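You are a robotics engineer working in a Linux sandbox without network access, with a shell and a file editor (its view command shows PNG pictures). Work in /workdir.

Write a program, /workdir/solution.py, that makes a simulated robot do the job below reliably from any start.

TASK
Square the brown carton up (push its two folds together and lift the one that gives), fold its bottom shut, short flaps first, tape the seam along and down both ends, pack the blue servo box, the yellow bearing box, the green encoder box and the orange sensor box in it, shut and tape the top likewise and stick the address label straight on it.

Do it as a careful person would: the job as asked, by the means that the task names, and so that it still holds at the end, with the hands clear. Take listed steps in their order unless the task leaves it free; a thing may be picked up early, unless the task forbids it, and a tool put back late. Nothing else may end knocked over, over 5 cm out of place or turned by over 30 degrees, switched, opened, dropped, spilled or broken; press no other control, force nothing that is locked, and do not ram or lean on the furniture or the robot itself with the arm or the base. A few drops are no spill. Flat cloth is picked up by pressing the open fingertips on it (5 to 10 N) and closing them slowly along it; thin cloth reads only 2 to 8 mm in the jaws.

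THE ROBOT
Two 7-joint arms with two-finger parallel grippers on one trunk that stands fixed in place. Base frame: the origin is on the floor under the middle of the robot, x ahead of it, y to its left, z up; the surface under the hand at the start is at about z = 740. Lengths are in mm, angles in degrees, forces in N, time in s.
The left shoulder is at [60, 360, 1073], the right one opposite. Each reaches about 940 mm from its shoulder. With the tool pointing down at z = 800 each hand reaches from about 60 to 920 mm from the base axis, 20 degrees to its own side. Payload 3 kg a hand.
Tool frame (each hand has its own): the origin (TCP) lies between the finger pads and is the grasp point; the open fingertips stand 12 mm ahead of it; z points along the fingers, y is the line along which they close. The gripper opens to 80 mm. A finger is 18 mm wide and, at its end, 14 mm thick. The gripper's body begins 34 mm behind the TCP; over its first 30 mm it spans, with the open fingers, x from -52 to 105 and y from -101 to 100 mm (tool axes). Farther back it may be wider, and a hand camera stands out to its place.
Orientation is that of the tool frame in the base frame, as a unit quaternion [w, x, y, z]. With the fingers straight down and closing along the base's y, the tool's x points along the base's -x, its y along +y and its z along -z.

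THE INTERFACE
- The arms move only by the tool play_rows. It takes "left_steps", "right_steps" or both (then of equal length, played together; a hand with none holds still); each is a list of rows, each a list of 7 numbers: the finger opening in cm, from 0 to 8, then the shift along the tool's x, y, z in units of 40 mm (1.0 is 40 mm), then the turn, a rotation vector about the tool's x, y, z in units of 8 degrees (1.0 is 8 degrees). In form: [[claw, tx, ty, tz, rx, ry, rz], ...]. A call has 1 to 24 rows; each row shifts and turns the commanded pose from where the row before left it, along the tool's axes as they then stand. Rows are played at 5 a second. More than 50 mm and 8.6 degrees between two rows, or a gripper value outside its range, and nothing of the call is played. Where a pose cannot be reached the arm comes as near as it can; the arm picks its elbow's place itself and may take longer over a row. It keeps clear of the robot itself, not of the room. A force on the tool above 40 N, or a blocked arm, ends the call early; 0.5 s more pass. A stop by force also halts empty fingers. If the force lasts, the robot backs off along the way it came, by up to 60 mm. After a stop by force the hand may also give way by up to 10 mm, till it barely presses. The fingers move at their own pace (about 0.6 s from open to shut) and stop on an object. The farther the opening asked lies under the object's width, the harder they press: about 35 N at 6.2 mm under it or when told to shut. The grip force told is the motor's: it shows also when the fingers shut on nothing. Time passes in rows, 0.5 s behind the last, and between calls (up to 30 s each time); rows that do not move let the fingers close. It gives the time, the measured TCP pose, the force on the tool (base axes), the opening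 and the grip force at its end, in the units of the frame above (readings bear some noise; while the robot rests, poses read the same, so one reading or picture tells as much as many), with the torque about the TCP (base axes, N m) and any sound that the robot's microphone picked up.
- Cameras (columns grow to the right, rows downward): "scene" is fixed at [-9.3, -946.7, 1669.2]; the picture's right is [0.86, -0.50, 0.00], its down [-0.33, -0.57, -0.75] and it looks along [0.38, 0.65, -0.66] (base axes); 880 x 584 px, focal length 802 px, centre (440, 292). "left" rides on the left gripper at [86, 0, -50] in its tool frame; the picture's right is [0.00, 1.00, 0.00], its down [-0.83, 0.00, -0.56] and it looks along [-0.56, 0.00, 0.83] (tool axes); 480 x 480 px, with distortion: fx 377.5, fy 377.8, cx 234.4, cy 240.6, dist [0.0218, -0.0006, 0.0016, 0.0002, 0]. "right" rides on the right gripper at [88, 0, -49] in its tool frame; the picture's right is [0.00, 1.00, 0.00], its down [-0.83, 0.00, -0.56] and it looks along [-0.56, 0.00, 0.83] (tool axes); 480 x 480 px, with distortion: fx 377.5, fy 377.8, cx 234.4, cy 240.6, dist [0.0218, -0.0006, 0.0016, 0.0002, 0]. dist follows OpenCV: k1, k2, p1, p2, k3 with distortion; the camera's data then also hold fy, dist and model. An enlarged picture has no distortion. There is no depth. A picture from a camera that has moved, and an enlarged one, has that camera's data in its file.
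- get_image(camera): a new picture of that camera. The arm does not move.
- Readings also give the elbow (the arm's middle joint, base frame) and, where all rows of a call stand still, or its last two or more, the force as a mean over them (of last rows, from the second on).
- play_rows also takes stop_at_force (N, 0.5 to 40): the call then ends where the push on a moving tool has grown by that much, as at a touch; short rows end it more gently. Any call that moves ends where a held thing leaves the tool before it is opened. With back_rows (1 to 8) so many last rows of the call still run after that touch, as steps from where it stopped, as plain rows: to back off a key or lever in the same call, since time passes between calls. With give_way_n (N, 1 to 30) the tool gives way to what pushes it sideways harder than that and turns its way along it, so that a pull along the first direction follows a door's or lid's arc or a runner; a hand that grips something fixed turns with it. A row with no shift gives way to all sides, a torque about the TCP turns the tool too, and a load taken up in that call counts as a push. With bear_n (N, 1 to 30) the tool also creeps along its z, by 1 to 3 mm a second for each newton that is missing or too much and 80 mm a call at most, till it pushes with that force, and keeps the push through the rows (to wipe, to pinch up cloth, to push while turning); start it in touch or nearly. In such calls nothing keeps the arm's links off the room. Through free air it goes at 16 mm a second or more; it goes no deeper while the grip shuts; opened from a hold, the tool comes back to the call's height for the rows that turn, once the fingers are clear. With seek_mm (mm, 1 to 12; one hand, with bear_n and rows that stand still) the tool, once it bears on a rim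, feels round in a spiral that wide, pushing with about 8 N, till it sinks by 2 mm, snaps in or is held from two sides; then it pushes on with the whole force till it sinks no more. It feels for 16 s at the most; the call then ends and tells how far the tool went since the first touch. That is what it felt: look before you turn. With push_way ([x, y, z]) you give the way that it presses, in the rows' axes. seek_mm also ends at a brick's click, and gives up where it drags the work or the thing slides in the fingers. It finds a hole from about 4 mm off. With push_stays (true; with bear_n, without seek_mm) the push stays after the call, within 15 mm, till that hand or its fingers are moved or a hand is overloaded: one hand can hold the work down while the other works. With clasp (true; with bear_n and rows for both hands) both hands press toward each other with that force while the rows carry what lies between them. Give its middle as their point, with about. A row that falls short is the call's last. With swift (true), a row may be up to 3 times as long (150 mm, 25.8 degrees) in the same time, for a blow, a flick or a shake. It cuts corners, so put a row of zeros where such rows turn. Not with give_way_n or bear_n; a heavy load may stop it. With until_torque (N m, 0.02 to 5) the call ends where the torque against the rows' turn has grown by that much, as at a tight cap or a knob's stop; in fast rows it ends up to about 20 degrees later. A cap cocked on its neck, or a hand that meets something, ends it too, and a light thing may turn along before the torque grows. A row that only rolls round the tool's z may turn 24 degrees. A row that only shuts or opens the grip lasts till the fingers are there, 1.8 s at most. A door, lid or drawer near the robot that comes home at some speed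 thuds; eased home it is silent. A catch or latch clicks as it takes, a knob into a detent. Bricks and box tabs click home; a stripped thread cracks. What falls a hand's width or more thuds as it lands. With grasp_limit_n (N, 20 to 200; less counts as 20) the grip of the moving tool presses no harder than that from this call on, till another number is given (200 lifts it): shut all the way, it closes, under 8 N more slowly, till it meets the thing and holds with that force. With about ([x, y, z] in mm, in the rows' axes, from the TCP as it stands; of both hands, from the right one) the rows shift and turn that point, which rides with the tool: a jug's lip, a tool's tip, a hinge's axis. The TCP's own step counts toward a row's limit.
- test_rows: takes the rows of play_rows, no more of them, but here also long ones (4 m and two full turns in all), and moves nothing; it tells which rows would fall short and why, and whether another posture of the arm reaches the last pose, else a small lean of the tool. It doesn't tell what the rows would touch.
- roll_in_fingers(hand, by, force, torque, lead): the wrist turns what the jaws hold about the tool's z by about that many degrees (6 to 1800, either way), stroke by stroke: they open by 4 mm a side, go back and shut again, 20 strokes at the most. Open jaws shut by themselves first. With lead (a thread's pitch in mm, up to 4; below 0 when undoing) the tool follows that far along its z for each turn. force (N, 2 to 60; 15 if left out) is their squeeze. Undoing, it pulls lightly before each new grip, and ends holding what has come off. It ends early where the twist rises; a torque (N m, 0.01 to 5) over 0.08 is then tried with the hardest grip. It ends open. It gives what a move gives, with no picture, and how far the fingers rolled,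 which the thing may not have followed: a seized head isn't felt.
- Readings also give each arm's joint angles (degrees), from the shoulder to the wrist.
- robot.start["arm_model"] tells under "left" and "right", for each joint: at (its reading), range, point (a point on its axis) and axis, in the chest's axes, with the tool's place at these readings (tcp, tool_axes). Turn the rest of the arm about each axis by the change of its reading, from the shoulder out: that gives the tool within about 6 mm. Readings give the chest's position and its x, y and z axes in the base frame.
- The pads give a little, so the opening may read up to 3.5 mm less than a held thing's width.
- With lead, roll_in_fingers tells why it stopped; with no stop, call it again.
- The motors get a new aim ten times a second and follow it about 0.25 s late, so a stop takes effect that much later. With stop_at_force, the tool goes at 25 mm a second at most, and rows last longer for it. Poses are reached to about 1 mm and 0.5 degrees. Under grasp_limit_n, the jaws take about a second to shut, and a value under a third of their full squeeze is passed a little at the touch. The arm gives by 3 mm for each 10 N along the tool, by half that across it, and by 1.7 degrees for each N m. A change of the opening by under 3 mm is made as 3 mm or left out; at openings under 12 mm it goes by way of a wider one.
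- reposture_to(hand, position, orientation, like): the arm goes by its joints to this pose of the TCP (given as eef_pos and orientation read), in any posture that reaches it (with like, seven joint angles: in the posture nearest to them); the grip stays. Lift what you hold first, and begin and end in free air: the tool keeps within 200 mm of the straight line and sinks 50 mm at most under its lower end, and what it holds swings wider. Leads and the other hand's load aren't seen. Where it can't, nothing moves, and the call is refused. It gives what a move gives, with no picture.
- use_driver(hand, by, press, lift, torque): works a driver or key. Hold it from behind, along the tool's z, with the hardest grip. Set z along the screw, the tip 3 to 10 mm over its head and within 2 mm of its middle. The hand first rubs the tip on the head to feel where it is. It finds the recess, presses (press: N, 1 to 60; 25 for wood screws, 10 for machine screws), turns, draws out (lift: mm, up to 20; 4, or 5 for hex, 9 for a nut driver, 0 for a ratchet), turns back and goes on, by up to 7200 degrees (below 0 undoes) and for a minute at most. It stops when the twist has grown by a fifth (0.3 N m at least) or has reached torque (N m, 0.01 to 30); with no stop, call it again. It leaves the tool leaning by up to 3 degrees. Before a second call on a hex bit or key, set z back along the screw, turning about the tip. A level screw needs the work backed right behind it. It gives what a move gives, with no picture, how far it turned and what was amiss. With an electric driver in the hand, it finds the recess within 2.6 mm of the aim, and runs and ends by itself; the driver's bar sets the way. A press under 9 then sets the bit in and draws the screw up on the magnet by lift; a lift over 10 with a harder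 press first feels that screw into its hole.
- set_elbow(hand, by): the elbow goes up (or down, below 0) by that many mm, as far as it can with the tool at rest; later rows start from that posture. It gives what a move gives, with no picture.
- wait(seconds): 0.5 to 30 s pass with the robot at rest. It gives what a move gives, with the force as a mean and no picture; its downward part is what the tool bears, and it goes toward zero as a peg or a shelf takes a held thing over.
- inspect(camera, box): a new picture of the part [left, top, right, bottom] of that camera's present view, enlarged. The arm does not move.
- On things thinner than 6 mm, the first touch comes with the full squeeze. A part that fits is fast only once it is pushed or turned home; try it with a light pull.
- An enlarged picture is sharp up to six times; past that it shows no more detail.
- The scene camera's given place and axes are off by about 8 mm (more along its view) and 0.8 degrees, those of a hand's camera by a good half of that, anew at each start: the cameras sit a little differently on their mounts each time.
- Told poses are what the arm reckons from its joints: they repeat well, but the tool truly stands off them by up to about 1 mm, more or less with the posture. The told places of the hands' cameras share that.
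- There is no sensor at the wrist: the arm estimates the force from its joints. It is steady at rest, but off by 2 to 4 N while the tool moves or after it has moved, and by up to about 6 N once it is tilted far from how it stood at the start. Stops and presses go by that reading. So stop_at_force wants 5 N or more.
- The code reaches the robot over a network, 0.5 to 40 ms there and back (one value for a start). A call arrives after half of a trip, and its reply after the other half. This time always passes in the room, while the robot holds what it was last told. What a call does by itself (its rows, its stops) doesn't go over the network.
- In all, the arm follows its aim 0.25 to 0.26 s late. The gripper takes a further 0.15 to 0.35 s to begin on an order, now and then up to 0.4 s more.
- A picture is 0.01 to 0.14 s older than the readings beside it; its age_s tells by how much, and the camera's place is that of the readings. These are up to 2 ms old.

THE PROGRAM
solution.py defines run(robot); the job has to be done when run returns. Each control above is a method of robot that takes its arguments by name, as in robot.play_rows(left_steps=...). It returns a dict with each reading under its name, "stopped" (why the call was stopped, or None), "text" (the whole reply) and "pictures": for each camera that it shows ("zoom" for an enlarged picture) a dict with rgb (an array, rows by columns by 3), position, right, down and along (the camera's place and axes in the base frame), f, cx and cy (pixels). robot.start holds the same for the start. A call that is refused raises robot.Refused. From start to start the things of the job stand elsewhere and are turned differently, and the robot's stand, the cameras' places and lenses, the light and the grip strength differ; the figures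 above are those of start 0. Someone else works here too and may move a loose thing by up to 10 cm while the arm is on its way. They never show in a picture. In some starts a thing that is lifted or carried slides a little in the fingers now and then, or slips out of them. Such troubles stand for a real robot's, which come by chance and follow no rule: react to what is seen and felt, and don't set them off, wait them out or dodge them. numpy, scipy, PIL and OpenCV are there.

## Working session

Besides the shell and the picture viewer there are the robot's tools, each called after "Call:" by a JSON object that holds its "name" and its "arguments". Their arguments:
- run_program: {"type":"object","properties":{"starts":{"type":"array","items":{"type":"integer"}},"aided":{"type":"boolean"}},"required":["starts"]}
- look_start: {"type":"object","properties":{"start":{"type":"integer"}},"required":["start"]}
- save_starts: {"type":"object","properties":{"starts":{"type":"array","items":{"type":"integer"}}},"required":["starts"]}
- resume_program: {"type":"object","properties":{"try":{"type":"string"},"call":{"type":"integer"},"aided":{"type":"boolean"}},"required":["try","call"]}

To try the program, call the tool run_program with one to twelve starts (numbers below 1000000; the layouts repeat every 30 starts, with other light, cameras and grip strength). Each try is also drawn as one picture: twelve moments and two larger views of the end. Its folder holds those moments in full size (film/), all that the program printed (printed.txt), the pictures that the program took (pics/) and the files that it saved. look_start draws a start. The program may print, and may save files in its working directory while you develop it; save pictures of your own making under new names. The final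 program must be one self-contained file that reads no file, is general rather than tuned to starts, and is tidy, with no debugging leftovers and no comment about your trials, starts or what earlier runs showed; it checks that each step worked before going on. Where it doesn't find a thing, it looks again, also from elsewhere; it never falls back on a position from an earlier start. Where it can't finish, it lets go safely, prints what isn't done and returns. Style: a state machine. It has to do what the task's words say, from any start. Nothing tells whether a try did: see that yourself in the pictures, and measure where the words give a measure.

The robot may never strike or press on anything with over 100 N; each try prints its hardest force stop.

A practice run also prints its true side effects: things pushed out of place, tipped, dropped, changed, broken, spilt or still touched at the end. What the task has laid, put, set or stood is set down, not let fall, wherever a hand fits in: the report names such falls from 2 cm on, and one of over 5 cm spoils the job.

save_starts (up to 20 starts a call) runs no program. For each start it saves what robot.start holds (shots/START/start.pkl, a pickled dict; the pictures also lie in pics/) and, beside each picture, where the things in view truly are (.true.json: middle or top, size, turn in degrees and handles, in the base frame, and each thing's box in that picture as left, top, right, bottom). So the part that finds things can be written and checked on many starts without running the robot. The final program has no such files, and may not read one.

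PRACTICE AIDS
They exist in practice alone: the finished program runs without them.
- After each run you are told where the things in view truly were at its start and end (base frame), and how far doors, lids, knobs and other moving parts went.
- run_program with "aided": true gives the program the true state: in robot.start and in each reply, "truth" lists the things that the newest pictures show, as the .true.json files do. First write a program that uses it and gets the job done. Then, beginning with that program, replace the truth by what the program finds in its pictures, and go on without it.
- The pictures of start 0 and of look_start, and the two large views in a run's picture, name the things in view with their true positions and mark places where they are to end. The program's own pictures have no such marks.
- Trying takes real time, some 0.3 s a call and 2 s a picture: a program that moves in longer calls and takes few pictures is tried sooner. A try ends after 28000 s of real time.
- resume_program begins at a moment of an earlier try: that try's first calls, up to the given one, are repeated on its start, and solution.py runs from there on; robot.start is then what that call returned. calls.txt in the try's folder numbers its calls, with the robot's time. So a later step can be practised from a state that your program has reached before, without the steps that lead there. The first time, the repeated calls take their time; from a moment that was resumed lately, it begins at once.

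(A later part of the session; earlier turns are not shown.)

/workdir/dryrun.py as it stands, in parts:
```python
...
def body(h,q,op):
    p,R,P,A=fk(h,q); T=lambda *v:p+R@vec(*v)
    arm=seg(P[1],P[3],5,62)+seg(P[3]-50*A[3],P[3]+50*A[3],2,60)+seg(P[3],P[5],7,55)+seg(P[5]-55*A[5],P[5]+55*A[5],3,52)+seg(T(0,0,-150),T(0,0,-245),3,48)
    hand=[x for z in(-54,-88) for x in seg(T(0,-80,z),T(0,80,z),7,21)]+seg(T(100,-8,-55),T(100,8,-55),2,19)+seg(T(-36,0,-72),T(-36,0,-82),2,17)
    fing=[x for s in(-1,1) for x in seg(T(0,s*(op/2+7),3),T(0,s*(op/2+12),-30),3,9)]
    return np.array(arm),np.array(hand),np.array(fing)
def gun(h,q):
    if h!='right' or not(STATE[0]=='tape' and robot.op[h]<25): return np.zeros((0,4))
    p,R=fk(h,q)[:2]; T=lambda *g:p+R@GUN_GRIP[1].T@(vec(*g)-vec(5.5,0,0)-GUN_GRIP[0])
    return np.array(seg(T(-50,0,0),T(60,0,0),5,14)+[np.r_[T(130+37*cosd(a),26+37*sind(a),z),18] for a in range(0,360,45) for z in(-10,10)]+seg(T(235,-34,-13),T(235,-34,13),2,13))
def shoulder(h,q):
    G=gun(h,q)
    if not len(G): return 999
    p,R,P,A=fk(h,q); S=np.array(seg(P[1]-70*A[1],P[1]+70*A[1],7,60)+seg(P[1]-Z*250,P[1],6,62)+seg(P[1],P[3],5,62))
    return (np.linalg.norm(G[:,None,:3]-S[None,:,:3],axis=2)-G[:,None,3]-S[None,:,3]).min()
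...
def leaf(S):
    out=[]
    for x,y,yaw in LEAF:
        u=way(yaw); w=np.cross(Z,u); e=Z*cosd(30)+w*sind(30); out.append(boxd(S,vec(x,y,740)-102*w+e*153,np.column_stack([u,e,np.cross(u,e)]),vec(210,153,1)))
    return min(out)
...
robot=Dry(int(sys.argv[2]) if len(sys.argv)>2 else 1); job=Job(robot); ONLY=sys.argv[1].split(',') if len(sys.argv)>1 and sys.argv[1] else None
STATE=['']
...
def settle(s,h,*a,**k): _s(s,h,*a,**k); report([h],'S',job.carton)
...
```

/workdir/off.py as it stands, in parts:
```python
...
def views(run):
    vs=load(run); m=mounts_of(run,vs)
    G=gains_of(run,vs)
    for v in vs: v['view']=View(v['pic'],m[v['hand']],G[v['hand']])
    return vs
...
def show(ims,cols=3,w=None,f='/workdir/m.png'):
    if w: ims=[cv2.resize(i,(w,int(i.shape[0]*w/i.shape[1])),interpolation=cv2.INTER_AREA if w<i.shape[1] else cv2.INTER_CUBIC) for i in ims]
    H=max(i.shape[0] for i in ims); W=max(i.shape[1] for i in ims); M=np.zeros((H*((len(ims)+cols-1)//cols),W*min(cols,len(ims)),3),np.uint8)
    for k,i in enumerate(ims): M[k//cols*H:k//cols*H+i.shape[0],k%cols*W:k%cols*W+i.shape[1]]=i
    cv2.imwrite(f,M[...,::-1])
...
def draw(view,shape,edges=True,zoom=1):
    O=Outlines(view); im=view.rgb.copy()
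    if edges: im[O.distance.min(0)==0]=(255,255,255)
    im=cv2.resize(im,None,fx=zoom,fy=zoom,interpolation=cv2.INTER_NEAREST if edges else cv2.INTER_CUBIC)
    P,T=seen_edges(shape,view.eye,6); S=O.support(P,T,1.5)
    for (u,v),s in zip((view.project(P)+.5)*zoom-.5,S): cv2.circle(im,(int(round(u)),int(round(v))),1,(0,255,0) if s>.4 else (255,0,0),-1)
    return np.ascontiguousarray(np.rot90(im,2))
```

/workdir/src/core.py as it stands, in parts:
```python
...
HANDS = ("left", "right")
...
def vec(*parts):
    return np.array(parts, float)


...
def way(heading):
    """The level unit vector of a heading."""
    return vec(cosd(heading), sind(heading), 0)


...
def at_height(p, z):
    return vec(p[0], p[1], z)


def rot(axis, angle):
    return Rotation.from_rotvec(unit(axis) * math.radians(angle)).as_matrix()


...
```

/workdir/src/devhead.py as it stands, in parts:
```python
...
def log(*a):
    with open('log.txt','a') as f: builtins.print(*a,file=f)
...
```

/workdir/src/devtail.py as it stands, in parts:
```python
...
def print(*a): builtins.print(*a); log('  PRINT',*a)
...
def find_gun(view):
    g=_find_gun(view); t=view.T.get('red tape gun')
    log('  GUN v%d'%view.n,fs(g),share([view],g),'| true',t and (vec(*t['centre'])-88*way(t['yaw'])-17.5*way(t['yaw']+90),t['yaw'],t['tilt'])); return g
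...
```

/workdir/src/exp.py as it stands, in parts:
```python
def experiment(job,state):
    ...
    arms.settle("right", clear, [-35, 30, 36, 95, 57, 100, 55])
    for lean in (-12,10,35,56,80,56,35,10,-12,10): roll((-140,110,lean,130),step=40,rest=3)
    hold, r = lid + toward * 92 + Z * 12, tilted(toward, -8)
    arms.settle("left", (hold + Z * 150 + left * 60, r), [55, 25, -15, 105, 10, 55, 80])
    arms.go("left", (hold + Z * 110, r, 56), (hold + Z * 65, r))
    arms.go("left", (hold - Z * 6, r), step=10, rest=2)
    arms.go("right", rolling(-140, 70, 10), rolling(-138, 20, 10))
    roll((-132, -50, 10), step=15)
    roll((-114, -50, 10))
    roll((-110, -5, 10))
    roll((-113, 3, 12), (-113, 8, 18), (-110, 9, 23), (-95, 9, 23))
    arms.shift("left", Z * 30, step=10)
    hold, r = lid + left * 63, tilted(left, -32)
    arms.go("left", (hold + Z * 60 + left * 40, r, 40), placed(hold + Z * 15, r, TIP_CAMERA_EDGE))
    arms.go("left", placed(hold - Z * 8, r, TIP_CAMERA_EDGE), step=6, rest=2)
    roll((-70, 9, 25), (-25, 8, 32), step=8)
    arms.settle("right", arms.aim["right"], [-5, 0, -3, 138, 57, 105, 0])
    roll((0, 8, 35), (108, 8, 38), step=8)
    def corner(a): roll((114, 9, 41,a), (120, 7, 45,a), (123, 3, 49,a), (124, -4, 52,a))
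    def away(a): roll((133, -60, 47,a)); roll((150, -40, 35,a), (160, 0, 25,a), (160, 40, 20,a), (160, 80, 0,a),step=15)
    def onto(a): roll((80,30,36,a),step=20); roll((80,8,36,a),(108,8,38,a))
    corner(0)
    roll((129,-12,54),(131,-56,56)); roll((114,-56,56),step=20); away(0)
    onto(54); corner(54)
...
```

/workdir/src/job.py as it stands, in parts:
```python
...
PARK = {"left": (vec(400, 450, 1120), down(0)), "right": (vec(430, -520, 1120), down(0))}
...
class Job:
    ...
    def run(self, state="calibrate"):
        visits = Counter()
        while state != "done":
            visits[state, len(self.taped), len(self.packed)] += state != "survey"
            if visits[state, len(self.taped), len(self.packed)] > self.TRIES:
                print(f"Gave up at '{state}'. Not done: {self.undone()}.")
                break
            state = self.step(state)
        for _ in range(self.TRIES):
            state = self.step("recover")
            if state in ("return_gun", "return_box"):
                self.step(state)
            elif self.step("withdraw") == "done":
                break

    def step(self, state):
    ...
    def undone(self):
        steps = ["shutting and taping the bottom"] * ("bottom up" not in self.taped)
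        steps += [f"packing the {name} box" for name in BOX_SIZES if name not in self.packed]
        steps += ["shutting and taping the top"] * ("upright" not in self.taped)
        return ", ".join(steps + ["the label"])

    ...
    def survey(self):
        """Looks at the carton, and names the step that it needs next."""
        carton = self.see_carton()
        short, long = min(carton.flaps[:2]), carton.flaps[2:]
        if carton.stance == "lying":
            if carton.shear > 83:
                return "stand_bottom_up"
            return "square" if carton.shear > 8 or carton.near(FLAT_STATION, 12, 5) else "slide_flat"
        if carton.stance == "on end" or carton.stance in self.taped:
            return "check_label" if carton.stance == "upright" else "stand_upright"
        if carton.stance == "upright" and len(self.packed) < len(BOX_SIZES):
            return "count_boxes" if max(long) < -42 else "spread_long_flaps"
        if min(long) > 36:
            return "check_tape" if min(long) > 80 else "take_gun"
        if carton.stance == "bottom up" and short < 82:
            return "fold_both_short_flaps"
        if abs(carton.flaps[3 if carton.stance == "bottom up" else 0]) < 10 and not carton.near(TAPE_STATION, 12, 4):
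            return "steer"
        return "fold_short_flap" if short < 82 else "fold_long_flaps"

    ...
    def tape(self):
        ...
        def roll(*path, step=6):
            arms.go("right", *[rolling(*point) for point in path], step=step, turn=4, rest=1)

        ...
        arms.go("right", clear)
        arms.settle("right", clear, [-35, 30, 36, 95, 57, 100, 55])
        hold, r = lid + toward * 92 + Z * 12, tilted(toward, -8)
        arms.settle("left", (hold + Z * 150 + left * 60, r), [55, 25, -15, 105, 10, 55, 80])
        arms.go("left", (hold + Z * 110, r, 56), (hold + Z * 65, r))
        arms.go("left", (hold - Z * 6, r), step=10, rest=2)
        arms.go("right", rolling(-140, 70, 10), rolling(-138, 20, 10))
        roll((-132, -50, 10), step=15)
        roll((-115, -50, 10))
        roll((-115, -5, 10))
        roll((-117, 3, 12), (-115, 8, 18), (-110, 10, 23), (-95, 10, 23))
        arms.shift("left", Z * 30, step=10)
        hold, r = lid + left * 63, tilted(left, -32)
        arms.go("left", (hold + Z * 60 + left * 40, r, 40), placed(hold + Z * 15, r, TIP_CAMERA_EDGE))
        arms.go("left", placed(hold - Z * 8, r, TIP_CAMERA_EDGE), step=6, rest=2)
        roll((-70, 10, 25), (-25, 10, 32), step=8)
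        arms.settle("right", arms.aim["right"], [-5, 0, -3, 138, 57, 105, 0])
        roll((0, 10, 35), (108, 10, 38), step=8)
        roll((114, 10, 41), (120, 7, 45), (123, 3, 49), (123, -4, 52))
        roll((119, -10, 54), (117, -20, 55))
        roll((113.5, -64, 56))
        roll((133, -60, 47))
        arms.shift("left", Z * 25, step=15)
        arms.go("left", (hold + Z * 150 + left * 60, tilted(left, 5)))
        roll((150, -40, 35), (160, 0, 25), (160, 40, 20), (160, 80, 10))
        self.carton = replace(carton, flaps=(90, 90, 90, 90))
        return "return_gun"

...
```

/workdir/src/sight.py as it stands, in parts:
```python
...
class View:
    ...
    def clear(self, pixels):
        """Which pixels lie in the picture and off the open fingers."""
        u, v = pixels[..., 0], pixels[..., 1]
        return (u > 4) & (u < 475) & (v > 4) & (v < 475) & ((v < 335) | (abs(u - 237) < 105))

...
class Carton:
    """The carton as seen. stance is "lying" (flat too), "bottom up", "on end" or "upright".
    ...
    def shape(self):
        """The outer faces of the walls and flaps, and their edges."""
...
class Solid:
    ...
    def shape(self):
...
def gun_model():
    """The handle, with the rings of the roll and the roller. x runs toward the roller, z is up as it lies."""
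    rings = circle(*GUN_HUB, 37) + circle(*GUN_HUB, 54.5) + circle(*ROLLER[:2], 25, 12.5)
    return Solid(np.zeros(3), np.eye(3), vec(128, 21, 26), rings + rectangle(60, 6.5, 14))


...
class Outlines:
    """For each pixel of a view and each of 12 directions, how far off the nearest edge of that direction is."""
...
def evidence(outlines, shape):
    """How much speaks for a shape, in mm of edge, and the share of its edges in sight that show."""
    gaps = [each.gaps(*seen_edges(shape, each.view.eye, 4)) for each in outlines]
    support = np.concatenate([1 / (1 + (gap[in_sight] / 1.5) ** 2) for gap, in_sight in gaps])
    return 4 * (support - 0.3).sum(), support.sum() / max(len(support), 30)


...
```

View /workdir/m.png

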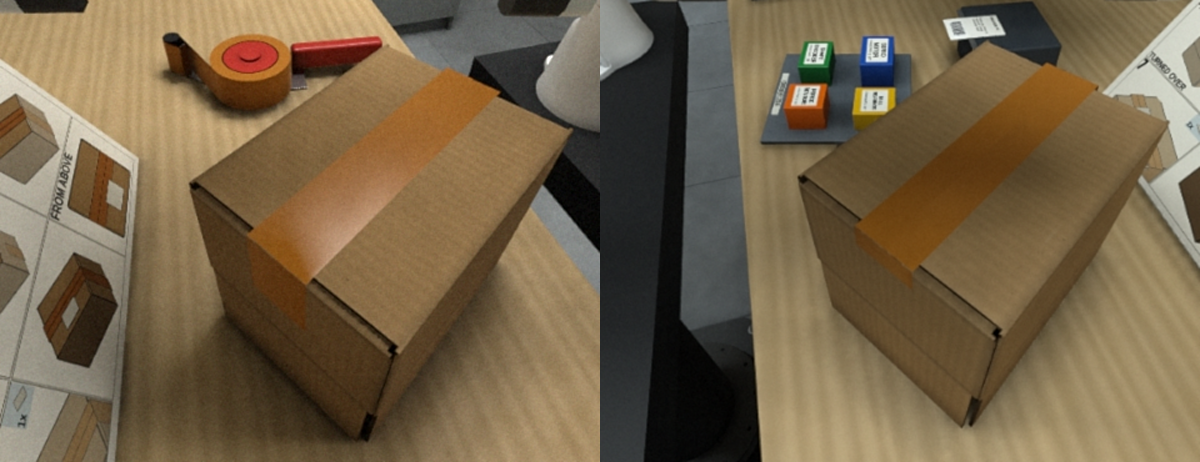

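```bash
cd /workdir && grep -B2 -A0 -E '^  R .*-54\)' runs/061_start19/log.txt | grep -E 'roll|R' | cut -c1-150; cat > k8.py <<'E'
import sys; sys.argv=sys.argv[:1]
from dryrun import *
import re
STATE[0]='tape'; robot.op['right']=22
for l in open('runs/061_start19/log.txt'):
    if ' roll:' in l:
        q=np.array(eval(l.split(' q ')[1]),float); d=shoulder('right',q)
        if d<45: print(l.split()[0],q,round(d))
E
python3 k8.py
```

```text
  R (160, 80, 0, 54) Ft -1.2 Fz -2.6 T -0.04 op 22.0
347.6 roll:1466 r [ 297 -215 1117] e [-0.2 -0.2 -0.5] F [ 2.7 -0.2 -2.3] op 22.0 q [-6, -28, -5, 158, 57, 110, 7]
  R (80, 30, 36, -54) Ft -2.2 Fz -2.3 T 0.22 op 22.0
350.4 roll:1466 r [ 269 -232 1092] e [ 0.4 -0.1  1.1] F [4.1 3.3 3. ] op 22.3 q [-8, -30, -8, 162, 52, 110, -1]
  R (108, 8, 38, -54) Ft -5.2 Fz 3.0 T -0.57 op 22.3
353.7 roll:1466 r [ 224 -259 1056] e [-0.5 -0.6  7.3] F [-1.8  0.2 32.4] op 22.0 q [-11, -33, -16, 170, 44, 111, -18]
  R (124, -4, 52, -54) Ft 1.4 Fz 32.4 T -0.07 op 22.0
356.3 roll:1466 r [ 204 -272 1012] e [ 1.1 -0.2  0.6] F [10.   3.7  5.7] op 32.8 q [-11, -25, -19, 172, 38, 105, -33]
  R (130, -30, 60, -54) Ft -10.5 Fz 5.7 T 1.34 op 32.8
357.2 roll:1466 r [ 215 -265 1012] e [-0.2  0.4 -0.5] F [ 1.2  1.4 -1.6] op 29.9 q [-10, -24, -18, 172, 41, 104, -35]
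  R (117, -30, 60, -54) Ft -1.8 Fz -1.6 T 0.17 op 29.9
359.2 roll:1466 r [ 204 -272  981] e [ 1.8 -0.5  0.6] F [10.2  2.9  0. ] op 30.7 q [-9, -17, -20, 172, 38, 101, -42]
  R (126, -56, 62, -54) Ft -10.2 Fz 0.0 T 0.93 op 30.7
360.1 roll:1466 r [ 216 -264  981] e [-0.5  0.1 -0.1] F [ 0.5  0.9 -1.5] op 28.4 q [-7, -15, -19, 171, 42, 100, -43]
  R (111, -56, 62, -54) Ft -0.9 Fz -1.5 T 0.13 op 28.4
362.1 roll:1466 r [ 227 -258 1010] e [ 0.1  0.2 -0.1] F [ 1.3  0.8 -4.2] op 27.3 q [-8, -22, -15, 170, 43, 103, -22]
  R (133, -60, 47, -54) Ft -1.5 Fz -4.2 T 0.09 op 27.3
366.0 roll:1466 r [ 323 -199 1181] e [-0.1 -0.  -0.3] F [ 0.8  2.1 -2.9] op 22.0 q [-7, -26, 0, 146, 59, 117, 49]
  R (160, 80, 0, -54) Ft -1.8 Fz -2.9 T 0.03 op 22.0
321.8 [-14. -12. -18. 163.  35. 105. -37.] 28
322.8 [-13. -10. -17. 162.  38. 105. -36.] 39
353.7 [-11. -33. -16. 170.  44. 111. -18.] 23
356.3 [-11. -25. -19. 172.  38. 105. -33.] -13
357.2 [-10. -24. -18. 172.  41. 104. -35.] -8
359.2 [ -9. -17. -20. 172.  38. 101. -42.] -6
360.1 [ -7. -15. -19. 171.  42. 100. -43.] 7
362.1 [ -8. -22. -15. 170.  43. 103. -22.] 16
```

```bash
cd /workdir && python3 - <<'E'
s=open('/workdir/src/job.py').read()
s=s.replace("""        roll((-115, -50, 10))
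        roll((-115, -5, 10))
        roll((-117, 3, 12), (-115, 8, 18), (-110, 10, 23), (-95, 10, 23))
""","""        roll((-114, -50, 10))
        roll((-110, -5, 10))
        roll((-113, 3, 12), (-113, 8, 18), (-110, 9, 23), (-95, 9, 23))
""")
s=s.replace("roll((-70, 10, 25), (-25, 10, 32), step=8)","roll((-70, 9, 25), (-25, 8, 32), step=8)")
s=s.replace("""        roll((0, 10, 35), (108, 10, 38), step=8)
        roll((114, 10, 41), (120, 7, 45), (123, 3, 49), (123, -4, 52))
        roll((119, -10, 54), (117, -20, 55))
        roll((113.5, -64, 56))
        roll((133, -60, 47))
""","""        roll((0, 8, 35), (60, 7, 45), (106, 5, 56), step=8)
        roll((114, 5, 64), (120, 3, 72), (124, 0, 78), (124, -5, 82))
        roll((121, -12, 82), (119, -52, 80))
        roll((135, -50, 75))
""")
s=s.replace("roll((150, -40, 35), (160, 0, 25), (160, 40, 20), (160, 80, 10))","roll((140, -45, 50), (150, -40, 35), (160, 0, 25), (160, 40, 20), (160, 80, 10))")
open('/workdir/src/job.py','w').write(s)
E
cat > k9.py <<'E'
import sys; A=sys.argv[1:]; sys.argv=sys.argv[:1]
import dryrun
from dryrun import *
def run(st,stance):
    M={}
    def report(hs,what,carton):
        tr=robot.trace[:]; robot.trace.clear()
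        if STATE[0] not in('tape','fold_long_flaps','fold_short_flap','steer'): return
        for h in hs:
            o=[k for k in HANDS if k!=h][0]
            for t in tr[::2]+tr[-1:]:
                a,b,f=body(h,t[h],robot.op[h]); S=np.r_[a,b,f,gun(h,t[h])]; O=np.concatenate(body(o,t[o],robot.op[o])); AB=np.r_[a[5:],b]
                v=dict(butt=shoulder(h,t[h]),lim=np.minimum(t[h]-LO,HI-t[h]).min(),arms=(np.linalg.norm(S[:,None,:3]-O[None,:,:3],axis=2)-S[:,None,3]-O[None,:,3]).min(),leaf=leaf(S),table=(AB[:,2]-AB[:,3]).min()-740)
                for k in v: key=STATE[0][:6]+'.'+k; M[key]=min(M.get(key,1e9),v[k])
    dryrun.report=report; dryrun.builtins=type('B',(),dict(print=staticmethod(lambda *a:None)))
    job.carton=Carton(stance,*st,90,(88,88,0,0) if stance=='bottom up' else (88,88,-52,-52)); job.holding=None
    STATE[0]=''
    for h in HANDS: job.arms.settle(h,PARK[h])
    for s in ('survey','fold_long_flaps','survey','take_gun','tape','return_gun'): job.step(s)
    print(st,stance[:3],' '.join('%s=%d'%(k,v) for k,v in M.items() if v<60 and not(k.endswith('lim') and v>15)))
for st in eval(A[0]):
    for stance in ('bottom up','upright'): run(st,stance)
E
python3 k9.py "[(458,-178,32),(458,-178,40),(480,-170,32),(490,-178,32),(475,-190,34),(470,-185,37),(465,-170,42),(480,-200,32)]"
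```

```text
(458, -178, 32) bot fold_l.arms=47 tape.butt=-10 tape.lim=9 tape.arms=24 tape.leaf=50
(458, -178, 32) upr fold_l.arms=44 fold_l.leaf=34 tape.butt=-10 tape.lim=11 tape.arms=24 tape.leaf=8 tape.table=19
(458, -178, 40) bot fold_l.arms=47 tape.butt=42 tape.lim=12 tape.arms=24 tape.leaf=53
(458, -178, 40) upr fold_l.arms=44 fold_l.leaf=2 tape.butt=42 tape.lim=12 tape.arms=24 tape.leaf=-1 tape.table=19
(480, -170, 32) bot fold_l.arms=47 tape.butt=7 tape.lim=11 tape.arms=24 tape.leaf=29
(480, -170, 32) upr fold_l.arms=44 fold_l.leaf=13 tape.butt=7 tape.lim=14 tape.arms=24 tape.leaf=-9 tape.table=19
(490, -178, 32) bot fold_l.arms=47 tape.butt=18 tape.lim=14 tape.arms=24 tape.leaf=23
(490, -178, 32) upr fold_l.arms=44 fold_l.leaf=10 tape.butt=19 tape.arms=24 tape.leaf=-18 tape.table=19
(475, -190, 34) bot fold_l.arms=47 tape.butt=22 tape.arms=24 tape.leaf=40
(475, -190, 34) upr fold_l.arms=44 fold_l.leaf=20 tape.butt=22 tape.arms=24 tape.leaf=-10 tape.table=19
(470, -185, 37) bot fold_l.arms=47 tape.butt=35 tape.arms=24 tape.leaf=45
(470, -185, 37) upr fold_l.arms=44 fold_l.leaf=6 tape.butt=35 tape.arms=24 tape.leaf=-9 tape.table=19
(465, -170, 42) bot fold_l.arms=47 tape.butt=56 tape.lim=11 tape.arms=17 tape.leaf=50
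(465, -170, 42) upr fold_l.arms=44 fold_l.leaf=-7 tape.butt=56 tape.lim=11 tape.arms=24 tape.leaf=-8 tape.table=19
(480, -200, 32) bot fold_l.arms=47 tape.butt=19 tape.arms=24 tape.leaf=36
(480, -200, 32) upr fold_l.arms=44 fold_l.leaf=25 tape.butt=19 tape.arms=24 tape.leaf=-12 tape.table=19
```

```bash
cd /workdir && python3 k9.py "[(440,-178,42),(440,-190,42),(440,-200,40),(430,-200,42),(430,-215,40),(445,-215,38),(425,-190,45)]"; cat > /tmp/f.txt <<'E'
job.carton=Carton('upright',440,-195,42,90,(88,88,-52,-52))
[job.arms.settle(h,PARK[h]) for h in HANDS]
for s in ('survey','fold_long_flaps','survey','take_gun','tape','return_gun'): job.step(s)
E
FROM="$(cat /tmp/f.txt)" python3 dryrun.py tape,fold_long_flaps
```

```text
(440, -178, 42) bot fold_l.arms=47 tape.butt=41 tape.lim=9 tape.arms=24
(440, -178, 42) upr fold_l.arms=44 fold_l.leaf=12 tape.butt=43 tape.lim=8 tape.arms=24 tape.leaf=12 tape.table=19
(440, -190, 42) bot fold_l.arms=47 tape.butt=46 tape.lim=9 tape.arms=20
(440, -190, 42) upr fold_l.arms=44 fold_l.leaf=12 tape.butt=52 tape.lim=8 tape.arms=24 tape.leaf=10 tape.table=19
(440, -200, 40) bot fold_l.arms=47 tape.butt=39 tape.lim=10 tape.arms=23
(440, -200, 40) upr fold_l.arms=44 fold_l.leaf=23 tape.butt=45 tape.lim=10 tape.arms=24 tape.leaf=11 tape.table=19
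(430, -200, 42) bot fold_l.arms=47 tape.butt=40 tape.lim=8 tape.arms=19
(430, -200, 42) upr fold_l.arms=44 fold_l.leaf=23 tape.butt=52 tape.lim=7 tape.arms=24 tape.leaf=18 tape.table=19
(430, -215, 40) bot fold_l.arms=47 tape.butt=34 tape.lim=9 tape.arms=16
(430, -215, 40) upr fold_l.arms=44 fold_l.leaf=39 tape.butt=50 tape.lim=9 tape.arms=24 tape.leaf=18 tape.table=19
(445, -215, 38) bot fold_l.arms=47 tape.butt=38 tape.lim=13 tape.arms=22 tape.leaf=59
(445, -215, 38) upr fold_l.arms=44 fold_l.leaf=38 tape.butt=46 tape.lim=12 tape.arms=24 tape.leaf=7 tape.table=19
(425, -190, 45) bot fold_l.arms=47 tape.butt=48 tape.lim=5 tape.arms=13
(425, -190, 45) upr fold_l.arms=44 fold_l.leaf=16 tape.lim=4 tape.arms=24 tape.leaf=21 tape.table=19
== fold_long_flaps t=10
  fold_long_flaps:1026 l [305. -46. 955.] q [37, -8, 22, 155, -7, 11, 18] 
  fold_long_flaps:1026 r [ 575. -344.  955.] q [-2, 11, -1, 120, 17, 65, -145] 
  fold_long_flaps:1027 l [331. -73. 862.] q [38, 15, 12, 142, -63, 4, 63] 
  fold_long_flaps:1027 r [ 549. -317.  862.] q [-1, 17, 1, 128, 21, 52, -147] leaf=13
  fold_long_flaps:1030 l [ 408. -159.  854.] q [36, 29, 16, 122, -46, 11, 45] arms=44
  fold_long_flaps:1030 r [ 472. -231.  854.] q [5, 10, 7, 142, 27, 43, -142] arms=44 leaf=19
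  fold_long_flaps:1032 l [343. -87. 985.] q [22, -4, 35, 144, -6, 17, 15] arms=47
  fold_long_flaps:1032 r [ 537. -303.  985.] q [-1, 3, 2, 127, 18, 66, -140] arms=47
== take_gun t=31
== tape t=46
  tape:1104 r [ 633. -196. 1136.] q [-2, 37, -1, 73, 62, 125, 46] 
  tape:1105 Sr [ 633. -196. 1136.] q [-27, 42, 37, 76, 44, 114, 54] 
  tape:1107 Sl [ 331. -212. 1008.] q [76, 20, -10, 102, -5, 62, 110] lim=8 arms=50
  tape:1108 l [ 372. -257.  922.] q [73, 35, -10, 90, -2, 57, 108] arms=35
  tape:1109 l [ 372. -257.  852.] q [72, 42, -9, 91, -2, 50, 109] 
  tape:1110 r [ 545. -101. 1046.] q [-25, 32, 38, 103, 48, 97, 40] 
  roll:1101 r [ 540. -105.  976.] q [-22, 38, 35, 105, 45, 92, 35] arms=56 leaf=10
  roll:1101 r [ 527. -117.  976.] q [-24, 35, 35, 108, 45, 93, 34] arms=55 leaf=13
  roll:1101 r [ 524. -120. 1021.] q [-25, 30, 35, 109, 48, 97, 36] arms=56
  roll:1101 r [ 482. -157. 1031.] q [-30, 20, 35, 119, 50, 99, 18] arms=34
  tape:1115 l [ 372. -257.  882.] q [72, 39, -9, 91, -2, 53, 108] arms=37
  tape:1117 l [ 399. -149.  875.] q [68, 25, -19, 128, -55, -7, 61] arms=45
  tape:1118 l [ 399. -149.  852.] q [74, 30, -25, 127, -53, -11, 62] 
  roll:1101 r [ 410. -222. 1022.] q [-36, 9, 31, 133, 48, 105, -1] arms=25
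  tape:1120 Sr [ 410. -222. 1022.] q [-4, 8, -2, 133, 50, 108, -3] arms=24 carton=-57
  roll:1101 r [ 266. -351.  978.] q [-16, 2, -13, 151, 29, 109, -44] arms=24
  roll:1101 r [ 221. -392.  899.] q [-22, 18, -15, 150, 22, 102, -82] butt=55
  roll:1101 r [ 226. -387.  858.] q [-22, 26, -13, 147, 25, 97, -82] butt=55
  roll:1101 r [ 219. -394.  874.] q [-21, 22, -15, 149, 23, 98, -77] butt=56
  tape:1125 l [ 399. -149.  877.] q [67, 25, -19, 128, -53, -7, 59] 
  tape:1126 l [ 358. -104.  996.] q [26, 9, 32, 119, -5, 58, 13] 
  roll:1101 r [ 323. -300. 1106.] q [-9, -11, -8, 140, 38, 121, 20] butt=55
== return_gun t=108
t=119
```

```bash
cd /workdir && grep -hE 'GUN|CLOSE' runs/060_start11/log.txt | head -8 | cut -c1-150; grep -hE 'GUN|CLOSE' runs/060_start17/log.txt | head -4| cut -c1-150; cat > t7.py <<'E'
from off import *
ims=[]
for run in ('060_start11','060_start17'):
    vs=[v for v in views(run) if v['tag']=='take_gun'][:2]
    for v in vs:
        t=v['T']['red tape gun']; c=vec(*t['centre'])-88*way(t['yaw'])-17.5*way(t['yaw']+90)
        g=replace(gun_model(),centre=at_height(c,769),axes=rot(Z,t['yaw'])); print(run,g.centre,t['yaw'],evidence([Outlines(v['view'])],g.shape()))
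        ims.append(draw(v['view'],g.shape(),edges=False))
show(ims,4,330)
E
python3 t7.py
```

```text
  GUN v23 [ 371.2 -505.6  769. ] h-5.0 tilt 0 0.77 | true (array([ 372.7, -506.2,  769. ]), -6.0, 0)
  CLOSE v24 [ 371.2 -505.6  769. ] h-5.0 tilt 0 -> [ 379.  -506.4  769. ] h-5.0 tilt 0
  CLOSE v40 [351.4 209.3 765.9] h-98.9 tilt 0 -> [349.6 208.9 765.9] h-98.9 tilt 0
  CLOSE v49 [436.7 196.1 768.5] h81.5 tilt 1 -> [433.7 194.9 768.5] h80.8 tilt 1
  CLOSE v58 [337.  114.9 767.9] h81.3 tilt 0 -> [334.  115.3 767.9] h81.3 tilt 0
  CLOSE v67 [422.3 102.2 762.3] h81.5 tilt 1 -> [418.5 101.8 762.3] h80.8 tilt 1
  GUN v83 [ 371.5 -505.6  769. ] h-4.6 tilt 0 0.77 | true (array([ 373.8, -506.8,  769. ]), -5.0, 0)
  CLOSE v84 [ 371.5 -505.6  769. ] h-4.6 tilt 0 -> None
  GUN v23 [ 356.4 -586.1  769. ] h16.9 tilt 0 0.77 | true (array([ 355. , -586.5,  769. ]), 17.0, 0)
  CLOSE v24 [ 356.4 -586.1  769. ] h16.9 tilt 0 -> None
  GUN v27 [ 356.9 -586.1  769. ] h16.9 tilt 0 0.76 | true (array([ 355. , -586.5,  769. ]), 17.0, 0)
  CLOSE v28 [ 356.9 -586.1  769. ] h16.9 tilt 0 -> None
060_start11 [ 372.7 -506.2  769. ] -6.0 (np.float64(370.4250297312701), np.float64(0.5676481428694149))
060_start11 [ 372.7 -506.2  769. ] -6.0 (np.float64(-52.961741087257806), np.float64(0.23139670843619453))
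060_start17 [ 355.  -586.5  769. ] 17.0 (np.float64(599.5084862107475), np.float64(0.7331708715395574))
060_start17 [ 355.  -586.5  769. ] 17.0 (np.float64(-118.9010042229322), np.float64(0.1375669341216773))
```

View /workdir/m.png

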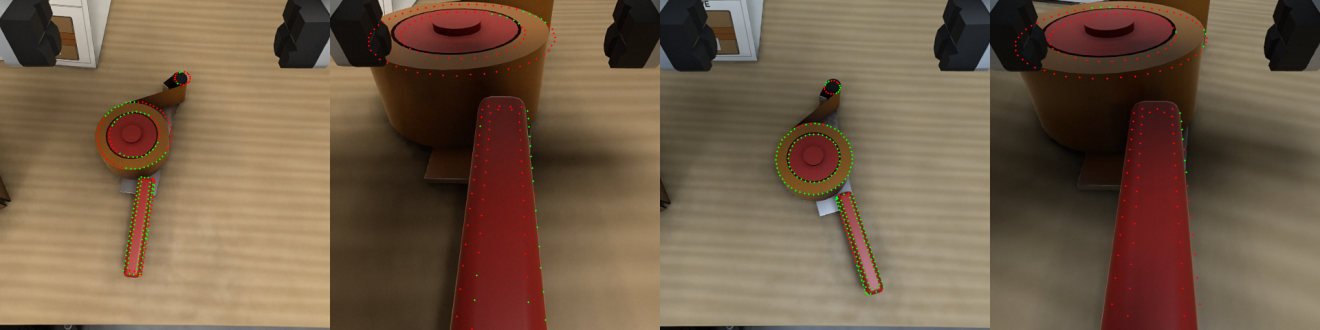

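```bash
cd /workdir && grep -nE '^==|stopped|\?\? [^h]|thud|PRINT|GUN|CLOSE' runs/060_start3/log.txt | cut -c1-170 | sed -n '14,200p' | grep -vE 'survey|count_boxes'
```

```text
124:== #15 take_gun t=232 call 103 cpu 35
127:  GUN v23 [ 372.1 -560.2  769. ] h9.7 tilt 0 0.83 | true (array([ 370.8, -558.1,  769. ]), 9.0, 0)
130:  CLOSE v24 [ 372.1 -560.2  769. ] h9.7 tilt 0 -> [ 375.9 -562.4  769. ] h10.0 tilt 0
134:  ?? stopped in row 5 (right hand) the held thing left the tool; the commanded pose is now the measured one
135:  stopped: stopped in row 5 (right hand): the held thing left the tool; the commanded pose is now the measured one
137:  PRINT take_gun: stopped in row 5 (right hand): the held thing left the tool; the commanded pose is now the measured one
138:== #16 recover t=249 call 115 cpu 36
148:== #18 take_gun t=263 call 123 cpu 38
151:  GUN v27 [ 376.6 -576.   769. ] h11.4 tilt 0 0.79 | true (array([ 375., -575.,  769.]), 11.0, 0)
154:  CLOSE v28 [ 376.6 -576.   769. ] h11.4 tilt 0 -> [ 380.  -578.2  769. ] h12.1 tilt 0
160:== #19 tape t=284 call 136 cpu 39
191:== #20 return_gun t=342 call 160 cpu 39
203:== #22 check_tape t=363 call 169 cpu 41
218:== #24 stand_upright t=376 call 181 cpu 46
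239:== #26 stand_upright t=419 call 196 cpu 47
260:== #28 spread_long_flaps t=458 call 211 cpu 51
274:== #31 pick_box t=480 call 221 cpu 55
288:  CLOSE v44 [341.1 160.6 765.1] h87.7 tilt 1 -> [339.7 163.6 765.1] h86.9 tilt 1
294:== #32 stow_box t=530 call 241 cpu 75
298:  ?? stopped in row 7 (right hand) the force on the tool changed by as much as was asked; the commanded pose now lies on the row's line, as far along as the tool got
299:  stopped: stopped in row 7 (right hand): the force on the tool changed by as much as was asked; the commanded pose now lies on the row's line, as far along as the to
321:== #35 pick_box t=575 call 262 cpu 83
334:  CLOSE v53 [427.1 157.  769.2] h-92.1 tilt 2 -> [425.3 160.4 769.2] h-92.8 tilt 2
340:== #36 stow_box t=609 call 281 cpu 92
344:  ?? stopped in row 7 (right hand) the force on the tool changed by as much as was asked; the commanded pose now lies on the row's line, as far along as the tool got
345:  stopped: stopped in row 7 (right hand): the force on the tool changed by as much as was asked; the commanded pose now lies on the row's line, as far along as the to
366:== #39 pick_box t=658 call 303 cpu 99
378:  CLOSE v62 [337.2  65.5 765.9] h-92.2 tilt 1 -> [336.   68.9 765.9] h-93.0 tilt 1
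384:== #40 stow_box t=689 call 322 cpu 104
385:  ?? heard thud
386:  ?? stopped in row 5 (right hand) the held thing left the tool; the commanded pose is now the measured one
387:  stopped: stopped in row 5 (right hand): the held thing left the tool; the commanded pose is now the measured one
389:  PRINT stow_box: stopped in row 5 (right hand): the held thing left the tool; the commanded pose is now the measured one
390:== #41 recover t=690 call 323 cpu 104
410:== #44 pick_box t=718 call 342 cpu 107
422:  CLOSE v71 [423.2  61.9 761.9] h87.6 tilt 0 -> [422.   65.7 761.9] h87.6 tilt 0
428:== #45 stow_box t=752 call 361 cpu 118
432:  ?? stopped in row 8 (right hand) the force on the tool changed by as much as was asked; the commanded pose now lies on the row's line, as far along as the tool got
433:  stopped: stopped in row 8 (right hand): the force on the tool changed by as much as was asked; the commanded pose now lies on the row's line, as far along as the to
453:== #48 pick_box t=794 call 382 cpu 128
464:  CLOSE v80 [330.9 -44.3 761.5] h-17.8 tilt 1 -> None
465:  PRINT pick_box: it is no longer where it was seen
466:== #49 recover t=818 call 395 cpu 133
485:== #52 pick_box t=848 call 415 cpu 139
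496:  CLOSE v89 [330.9 -44.3 762.1] h-18.3 tilt 1 -> [333.9 -43.9 762.1] h-19.1 tilt 1
502:== #53 stow_box t=876 call 434 cpu 145
506:  ?? stopped in row 8 (right hand) the force on the tool changed by as much as was asked; the commanded pose now lies on the row's line, as far along as the tool got
507:  stopped: stopped in row 8 (right hand): the force on the tool changed by as much as was asked; the commanded pose now lies on the row's line, as far along as the to
532:== #57 steer t=951 call 461 cpu 173
545:== #59 fold_short_flap t=974 call 473 cpu 178
557:== #61 fold_short_flap t=1004 call 485 cpu 182
569:== #63 fold_long_flaps t=1035 call 497 cpu 187
584:== #65 take_gun t=1063 call 509 cpu 190
587:  GUN v105 [ 373.8 -562.   769. ] h10.3 tilt 0 0.82 | true (array([ 372.4, -561.5,  769. ]), 10.0, 0)
590:  CLOSE v106 [ 373.8 -562.   769. ] h10.3 tilt 0 -> [ 376.8 -564.6  769. ] h10.5 tilt 0
596:== #66 tape t=1086 call 522 cpu 191
620:  ?? stopped in row 5 (right hand) the force on the tool passed its limit at 45 N (the readings are from after the stop); the commanded pose is now the measured one
621:  stopped: stopped in row 5 (right hand): the force on the tool passed its limit at 45 N (the readings are from after the stop); the commanded pose is now the measure
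623:  PRINT tape: stopped in row 5 (right hand): the force on the tool passed its limit at 45 N (the readings are from after the stop); the commanded pose is now the meas
624:== #67 recover t=1131 call 541 cpu 191
628:== #68 return_gun t=1139 call 545 cpu 191
640:== #70 check_tape t=1161 call 554 cpu 207
649:  PRINT check_tape: the tape falls short
650:== #71 take_gun t=1183 call 561 cpu 207
653:  GUN v111 [ 370.8 -563.2  769. ] h10.3 tilt 0 0.82 | true (array([ 369.4, -562.5,  769. ]), 10.0, 0)
656:  CLOSE v112 [ 370.8 -563.2  769. ] h10.3 tilt 0 -> [ 373.  -565.8  769. ] h10.3 tilt 0
660:  ?? stopped in row 7 (right hand) the held thing left the tool; the commanded pose is now the measured one
661:  stopped: stopped in row 7 (right hand): the held thing left the tool; the commanded pose is now the measured one
663:  PRINT take_gun: stopped in row 7 (right hand): the held thing left the tool; the commanded pose is now the measured one
664:== #72 recover t=1197 call 572 cpu 208
```

```bash
cd /workdir && sed -n '131,136p;157,159p;584,664p' runs/060_start3/log.txt | cut -c1-135
```

```text
243.7 take_gun:1070 r [ 424 -551  809] e [-0.4  0.   0.1] F [ 1.6 -1.   1.1] op 41.9 q [-55, 13, 26, 158, 10, 3, -49]
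245.9 take_gun:1071 r [ 424 -551  769] e [-0.2 -0.4 -0.3] F [ 0.9 -0.2  0.6] op 41.9 q [-49, 22, 19, 156, 7, -4, -48]
247.5 take_gun:1073 Gr [ 424 -551  769] e [-0.2  0.  -0.2] F [ 1.5 -1.6 -0.4] op 21.9 gf 30.1 q [-49, 22, 19, 156, 7, -4, -48]
  ?? stopped in row 5 (right hand) the held thing left the tool; the commanded pose is now the measured one
  stopped: stopped in row 5 (right hand): the held thing left the tool; the commanded pose is now the measured one
248.9 take_gun:1076 r [ 447 -547  840] e [0. 0. 0.] F [ 1.5 -0.6  0.5] op 0.0 q [-19, 11, -5, 143, -10, 37, -25]
278.0 take_gun:1073 Gr [ 428 -566  769] e [-0.1 -0.3  0.4] F [ 0.8 -0.5  0.5] op 21.9 gf 30.2 q [-52, 22, 19, 154, 3, -2, -49]
281.1 take_gun:1076 r [ 542 -542  919] e [-0.   0.8 -0.9] F [ 3.6  1.5 -1.2] op 21.9 q [-13, 34, 0, 95, -19, 98, -19]
283.6 take_gun:1077 r [ 542 -542 1119] e [-0.1 -0.2 -0. ] F [ 3.4  1.1 -1.9] op 21.9 q [-11, 23, -1, 82, -21, 121, -27]
== #65 take_gun t=1063 call 509 cpu 190
1068.2 aim_camera:766 Sr [ 402 -545 1070] e [-1.  -0.5  0.4] F [3.2 0.5 1.2] op 80.0 q [-25, -20, 0, 138, -6, 75, -23]
1069.2 aim_camera:767 r [ 402 -545 1070] e [-0.8 -0.4  0.6] F [3.  0.4 1.3] op 80.0 q [-25, -20, 0, 138, -6, 75, -23]
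  GUN v105 [ 373.8 -562.   769. ] h10.3 tilt 0 0.82 | true (array([ 372.4, -561.5,  769. ]), 10.0, 0)
1071.5 take_gun:1067 Sr [ 425 -553  989] e [-0.6  0.1  0.7] F [ 1.8 -0.9  0.8] op 80.0 q [-59, -23, 31, 154, 28, 41, -60]
1073.0 take_gun:1068 r [ 425 -553  819] e [-0.4  0.1  0.2] F [ 1.  -0.8  1.2] op 80.0 q [-57, 11, 28, 158, 12, 5, -52]
  CLOSE v106 [ 373.8 -562.   769. ] h10.3 tilt 0 -> [ 376.8 -564.6  769. ] h10.5 tilt 0
1075.3 take_gun:1070 r [ 425 -553  809] e [ 0.3 -0.   0.6] F [1.5 0.5 0.1] op 41.9 q [-55, 13, 26, 157, 11, 3, -51]
1077.4 take_gun:1071 r [ 425 -553  769] e [ 0.2 -0.3  0.2] F [ 2.  -0.5  0.5] op 41.9 q [-49, 22, 19, 155, 8, -3, -50]
1078.5 take_gun:1073 Gr [ 425 -553  769] e [ 0.2 -0.2  0.2] F [ 1.9 -0.4  2.3] op 21.9 gf 29.6 q [-49, 22, 19, 155, 8, -3, -50]
1082.2 take_gun:1076 r [ 540 -532  919] e [ 0.  -0.2 -0.9] F [ 3.5  1.3 -1.9] op 21.9 q [-9, 33, -4, 96, -16, 98, -19]
1085.5 take_gun:1077 r [ 540 -532 1119] e [ 1.1  0.1 -0.4] F [ 2.6  1.3 -1.7] op 21.9 q [-8, 23, -5, 82, -18, 121, -26]
== #66 tape t=1086 call 522 cpu 191
1088.2 tape:1104 r [ 646 -210 1136] e [ 0.7  0.1 -0.4] F [ 1.2 -3.3 -4.3] op 21.9 q [-3, 32, -3, 81, 66, 118, 47]
1090.1 tape:1105 Sr [ 646 -210 1136] e [ 0.6 -0.2  0.2] F [ 0.4 -3.1 -3.8] op 21.9 q [-31, 36, 36, 83, 50, 106, 53]
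1094.1 tape:1107 Sl [ 347 -172 1008] e [ 0.4 -0.4 -0.2] F [ 1.8  0.7 -0.2] op 80.0 q [69, 14, -6, 110, -8, 57, 99]
1095.2 tape:1108 l [ 378 -223  922] e [ 0.  -0.3  0.5] F [-0.8 -1.6 -1.2] op 56.0 q [68, 30, -5, 99, -7, 52, 99]
1097.7 tape:1109 l [ 378 -223  852] e [ 0.5 -1.1  8.6] F [-0.7  4.4 14.7] op 55.7 q [67, 35, -5, 101, -7, 44, 100]
1099.4 tape:1110 r [ 577 -101 1046] e [ 1.   0.6 -0.3] F [-0.1 -3.7 -2.2] op 21.9 q [-26, 31, 38, 105, 54, 89, 42]
1101.2 roll:1101 r [ 571 -104  976] e [0.1 0.  0.1] F [ 1.  -4.8 -3. ] op 21.9 q [-24, 37, 35, 106, 52, 85, 36]
  ?? heard rip
1102.5 roll:1101 r [ 557 -113  976] e [1.5 0.7 0.3] F [ 6.3 -1.9 -3.9] op 22.1 q [-25, 35, 36, 110, 52, 85, 33]
  ?? heard rip
1104.8 roll:1101 r [ 557 -113 1021] e [1.7 0.2 1.2] F [ 5.2 -1.6 -3.4] op 22.1 q [-27, 30, 37, 110, 54, 89, 36]
  ?? heard rip
1108.1 roll:1101 r [ 505 -145 1032] e [1.  0.3 0.6] F [ 0.  -3.1 -0.7] op 21.9 q [-35, 19, 40, 122, 58, 91, 20]
1109.2 tape:1115 l [ 378 -223  882] e [-0.2  1.1 -0.6] F [ 1.9  0.1 -1.7] op 56.0 q [68, 33, -5, 100, -7, 47, 99]
1112.7 tape:1117 l [ 424 -122  875] e [ 0.4  0.2 -0.1] F [ 0.7 -0.5  0.1] op 40.0 q [41, 24, 4, 131, -43, -9, 30]
1114.4 tape:1118 l [ 424 -122  852] e [0.4 0.5 6.7] F [-2.5  3.1 14.7] op 40.0 q [48, 27, -3, 131, -41, -12, 30]
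  ?? heard rip, rip
1117.7 roll:1101 r [ 423 -196 1024] e [0.2 0.1 0.4] F [ 0.  -4.2 -0.2] op 21.9 q [-41, 6, 38, 138, 59, 98, 1]
1119.6 tape:1120 Sr [ 423 -196 1024] e [-0.1  0.2  0.7] F [-0.5 -3.   1.2] op 21.9 q [-12, 5, 8, 138, 60, 100, 0]
  ?? heard snap
1124.3 roll:1101 r [ 295 -274 1016] e [0.3 0.2 0.6] F [ 0.6 -4.3 -0.6] op 21.9 q [-19, -11, 0, 157, 46, 106, -14]
1127.6 roll:1101 r [ 251 -301  977] e [-3.9 -0.9  4.5] F [-13.3 -10.7  19.2] op 22.1 q [-23, -8, -6, 162, 39, 104, -37]
1129.3 roll:1101 r [ 250 -302  955] e [-6.  -2.5  5.3] F [-21.5 -15.9  23.8] op 24.0 q [-22, -3, -6, 162, 38, 101, -43]
  ?? stopped in row 5 (right hand) the force on the tool passed its limit at 45 N (the readings are from after the stop); the commanded
  stopped: stopped in row 5 (right hand): the force on the tool passed its limit at 45 N (the readings are from after the stop); the co
1130.8 roll:1101 r [ 246 -304  937] e [0. 0. 0.] F [ 0.3 -3.8 -5.1] op 22.6 q [-22, 2, -6, 161, 39, 98, -49]
  PRINT tape: stopped in row 5 (right hand): the force on the tool passed its limit at 45 N (the readings are from after the stop); the
== #67 recover t=1131 call 541 cpu 191
1133.8 recover:748 Gl [ 424 -122  852] e [4.2 2.5 7.1] F [-0.7 -0.6  0.4] op 52.0 gf 0.1 q [47, 27, -2, 131, -41, -12, 30]
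1136.7 recover:751 l [ 420 -115 1030] e [4.3 3.8 6.3] F [ 2.   0.1 -1.1] op 52.0 q [-24, 4, 76, 136, 0, 11, -7]
1138.8 recover:751 r [ 246 -304 1030] e [-0.4 -0.6  1.3] F [-0.6 -4.1 -4.3] op 22.6 q [-24, -17, -8, 162, 39, 112, -36]
== #68 return_gun t=1139 call 545 cpu 191
1143.3 return_gun:1082 r [ 539 -532  939] e [-0.2 -0.3  2.1] F [ 2.7  0.8 -2.1] op 21.9 q [-13, 31, 0, 96, -17, 100, -18]
1144.5 return_gun:1083 r [ 539 -532  920] e [-0.4 -0.1  1.5] F [ 3.2  0.4 -1. ] op 21.9 q [-13, 32, 0, 96, -17, 98, -17]
1147.8 return_gun:1084 r [ 424 -551  770] e [-0.3 -0.5  0.7] F [ 1.5 -1.1 -3.6] op 21.9 q [-50, 22, 20, 156, 7, -4, -49]
1148.9 return_gun:1085 Gr [ 424 -551  770] e [ 0.9 -0.2  1. ] F [ 1.3 -0.2  0. ] op 41.9 gf 0.0 q [-50, 22, 20, 156, 7, -4, -49]
1151.0 return_gun:1087 r [ 461 -545 1040] e [-1.5 -0.1  0.8] F [ 2.2 -0.3  1.2] op 41.9 q [-23, -7, 2, 129, -10, 75, -26]
== #69 survey t=1151 call 550 cpu 191
1154.0 aim_camera:766 Sl [ 409   22 1133] e [ 0.   0.8 -0.2] F [ 2.2 -0.2 -1.7] op 52.0 q [43, -19, -1, 133, 9, 54, -39]
1156.3 aim_camera:767 l [ 409   22 1133] e [ 0.   0.6 -0.2] F [ 2.1 -0.3 -1.7] op 80.0 q [43, -19, -1, 133, 9, 54, -39]
1159.1 aim_camera:766 Sr [ 504 -371 1133] e [0.3 0.4 0.3] F [ 2. -2.  0.] op 41.9 q [-6, -17, -1, 128, 14, 75, -114]
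1161.3 aim_camera:767 r [ 504 -371 1133] e [0.4 0.3 0.2] F [ 2.  -2.1  0. ] op 79.8 q [-6, -17, -1, 128, 14, 75, -114]
  CARTON v108 seen upright 464.3 -146.2 h32.7 s90 [90, 89, 90, 90] 0.65 | true upright 466.0 -146.0 h32.6 s90 [90, 90, 90, 90] | 16s
== #70 check_tape t=1161 call 554 cpu 207
1179.1 aim_camera:766 Sl [ 560  -27 1046] e [ 0.3 -0.2 -0.2] F [ 1.2 -0.6 -0.6] op 80.0 q [34, 14, 2, 104, 9, 59, -74]
1180.0 aim_camera:767 l [ 560  -27 1046] e [-0.  -0.2  0.1] F [ 1.6 -0.6 -0.7] op 80.0 q [34, 14, 2, 104, 9, 59, -74]
  TAPE v109 ...............######
  TAPE v109 ########
1182.1 aim_camera:766 Sr [ 369 -265 1046] e [-0.3  0.6  0.5] F [ 2.1 -2.4  0.7] op 79.8 q [16, -43, -2, 162, 7, 57, -64]
1183.0 aim_camera:767 r [ 369 -265 1046] e [-0.2  0.6  0.5] F [ 1.9 -1.9  0.9] op 79.8 q [16, -43, -2, 162, 7, 57, -63]
  TAPE v110 ..............#######
  TAPE v110 .......#
  PRINT check_tape: the tape falls short
== #71 take_gun t=1183 call 561 cpu 207
1185.0 aim_camera:766 Sr [ 402 -545 1070] e [ 0.4 -1.  -0.3] F [ 2.3 -0.4  0.9] op 79.8 q [-27, -20, 1, 138, -6, 75, -23]
1185.9 aim_camera:767 r [ 402 -545 1070] e [ 0.5 -0.1 -0.5] F [ 2.8 -0.4  0.6] op 79.8 q [-27, -20, 1, 138, -6, 75, -23]
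  GUN v111 [ 370.8 -563.2  769. ] h10.3 tilt 0 0.82 | true (array([ 369.4, -562.5,  769. ]), 10.0, 0)
1188.3 take_gun:1067 Sr [ 422 -554  989] e [-0.1  0.1 -0.1] F [ 1.8 -0.6  0.4] op 79.8 q [-59, -23, 31, 154, 28, 41, -60]
1189.8 take_gun:1068 r [ 422 -554  819] e [ 0.2  0.3 -0.3] F [ 0.8 -0.7  0.5] op 79.8 q [-57, 11, 28, 158, 13, 5, -53]
  CLOSE v112 [ 370.8 -563.2  769. ] h10.3 tilt 0 -> [ 373.  -565.8  769. ] h10.3 tilt 0
1191.4 take_gun:1070 r [ 422 -554  809] e [0.  0.2 0.1] F [ 1.8 -1.2  0.9] op 41.9 q [-55, 13, 26, 157, 12, 3, -52]
1193.5 take_gun:1071 r [ 422 -554  769] e [ 0.1 -0.   0.4] F [ 2.2 -1.2  1.6] op 41.9 q [-50, 22, 20, 155, 9, -3, -51]
1195.3 take_gun:1073 Gr [ 422 -554  769] e [ 0.  -0.   0.3] F [0.9 0.8 4.5] op 21.9 gf 29.7 q [-50, 22, 20, 155, 9, -3, -51]
  ?? stopped in row 7 (right hand) the held thing left the tool; the commanded pose is now the measured one
  stopped: stopped in row 7 (right hand): the held thing left the tool; the commanded pose is now the measured one
1197.2 take_gun:1076 r [ 468 -545  871] e [0. 0. 0.] F [2.2 1.5 1.6] op 0.0 q [-15, 13, -6, 132, -13, 56, -21]
  PRINT take_gun: stopped in row 7 (right hand): the held thing left the tool; the commanded pose is now the measured one
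== #72 recover t=1197 call 572 cpu 208
```

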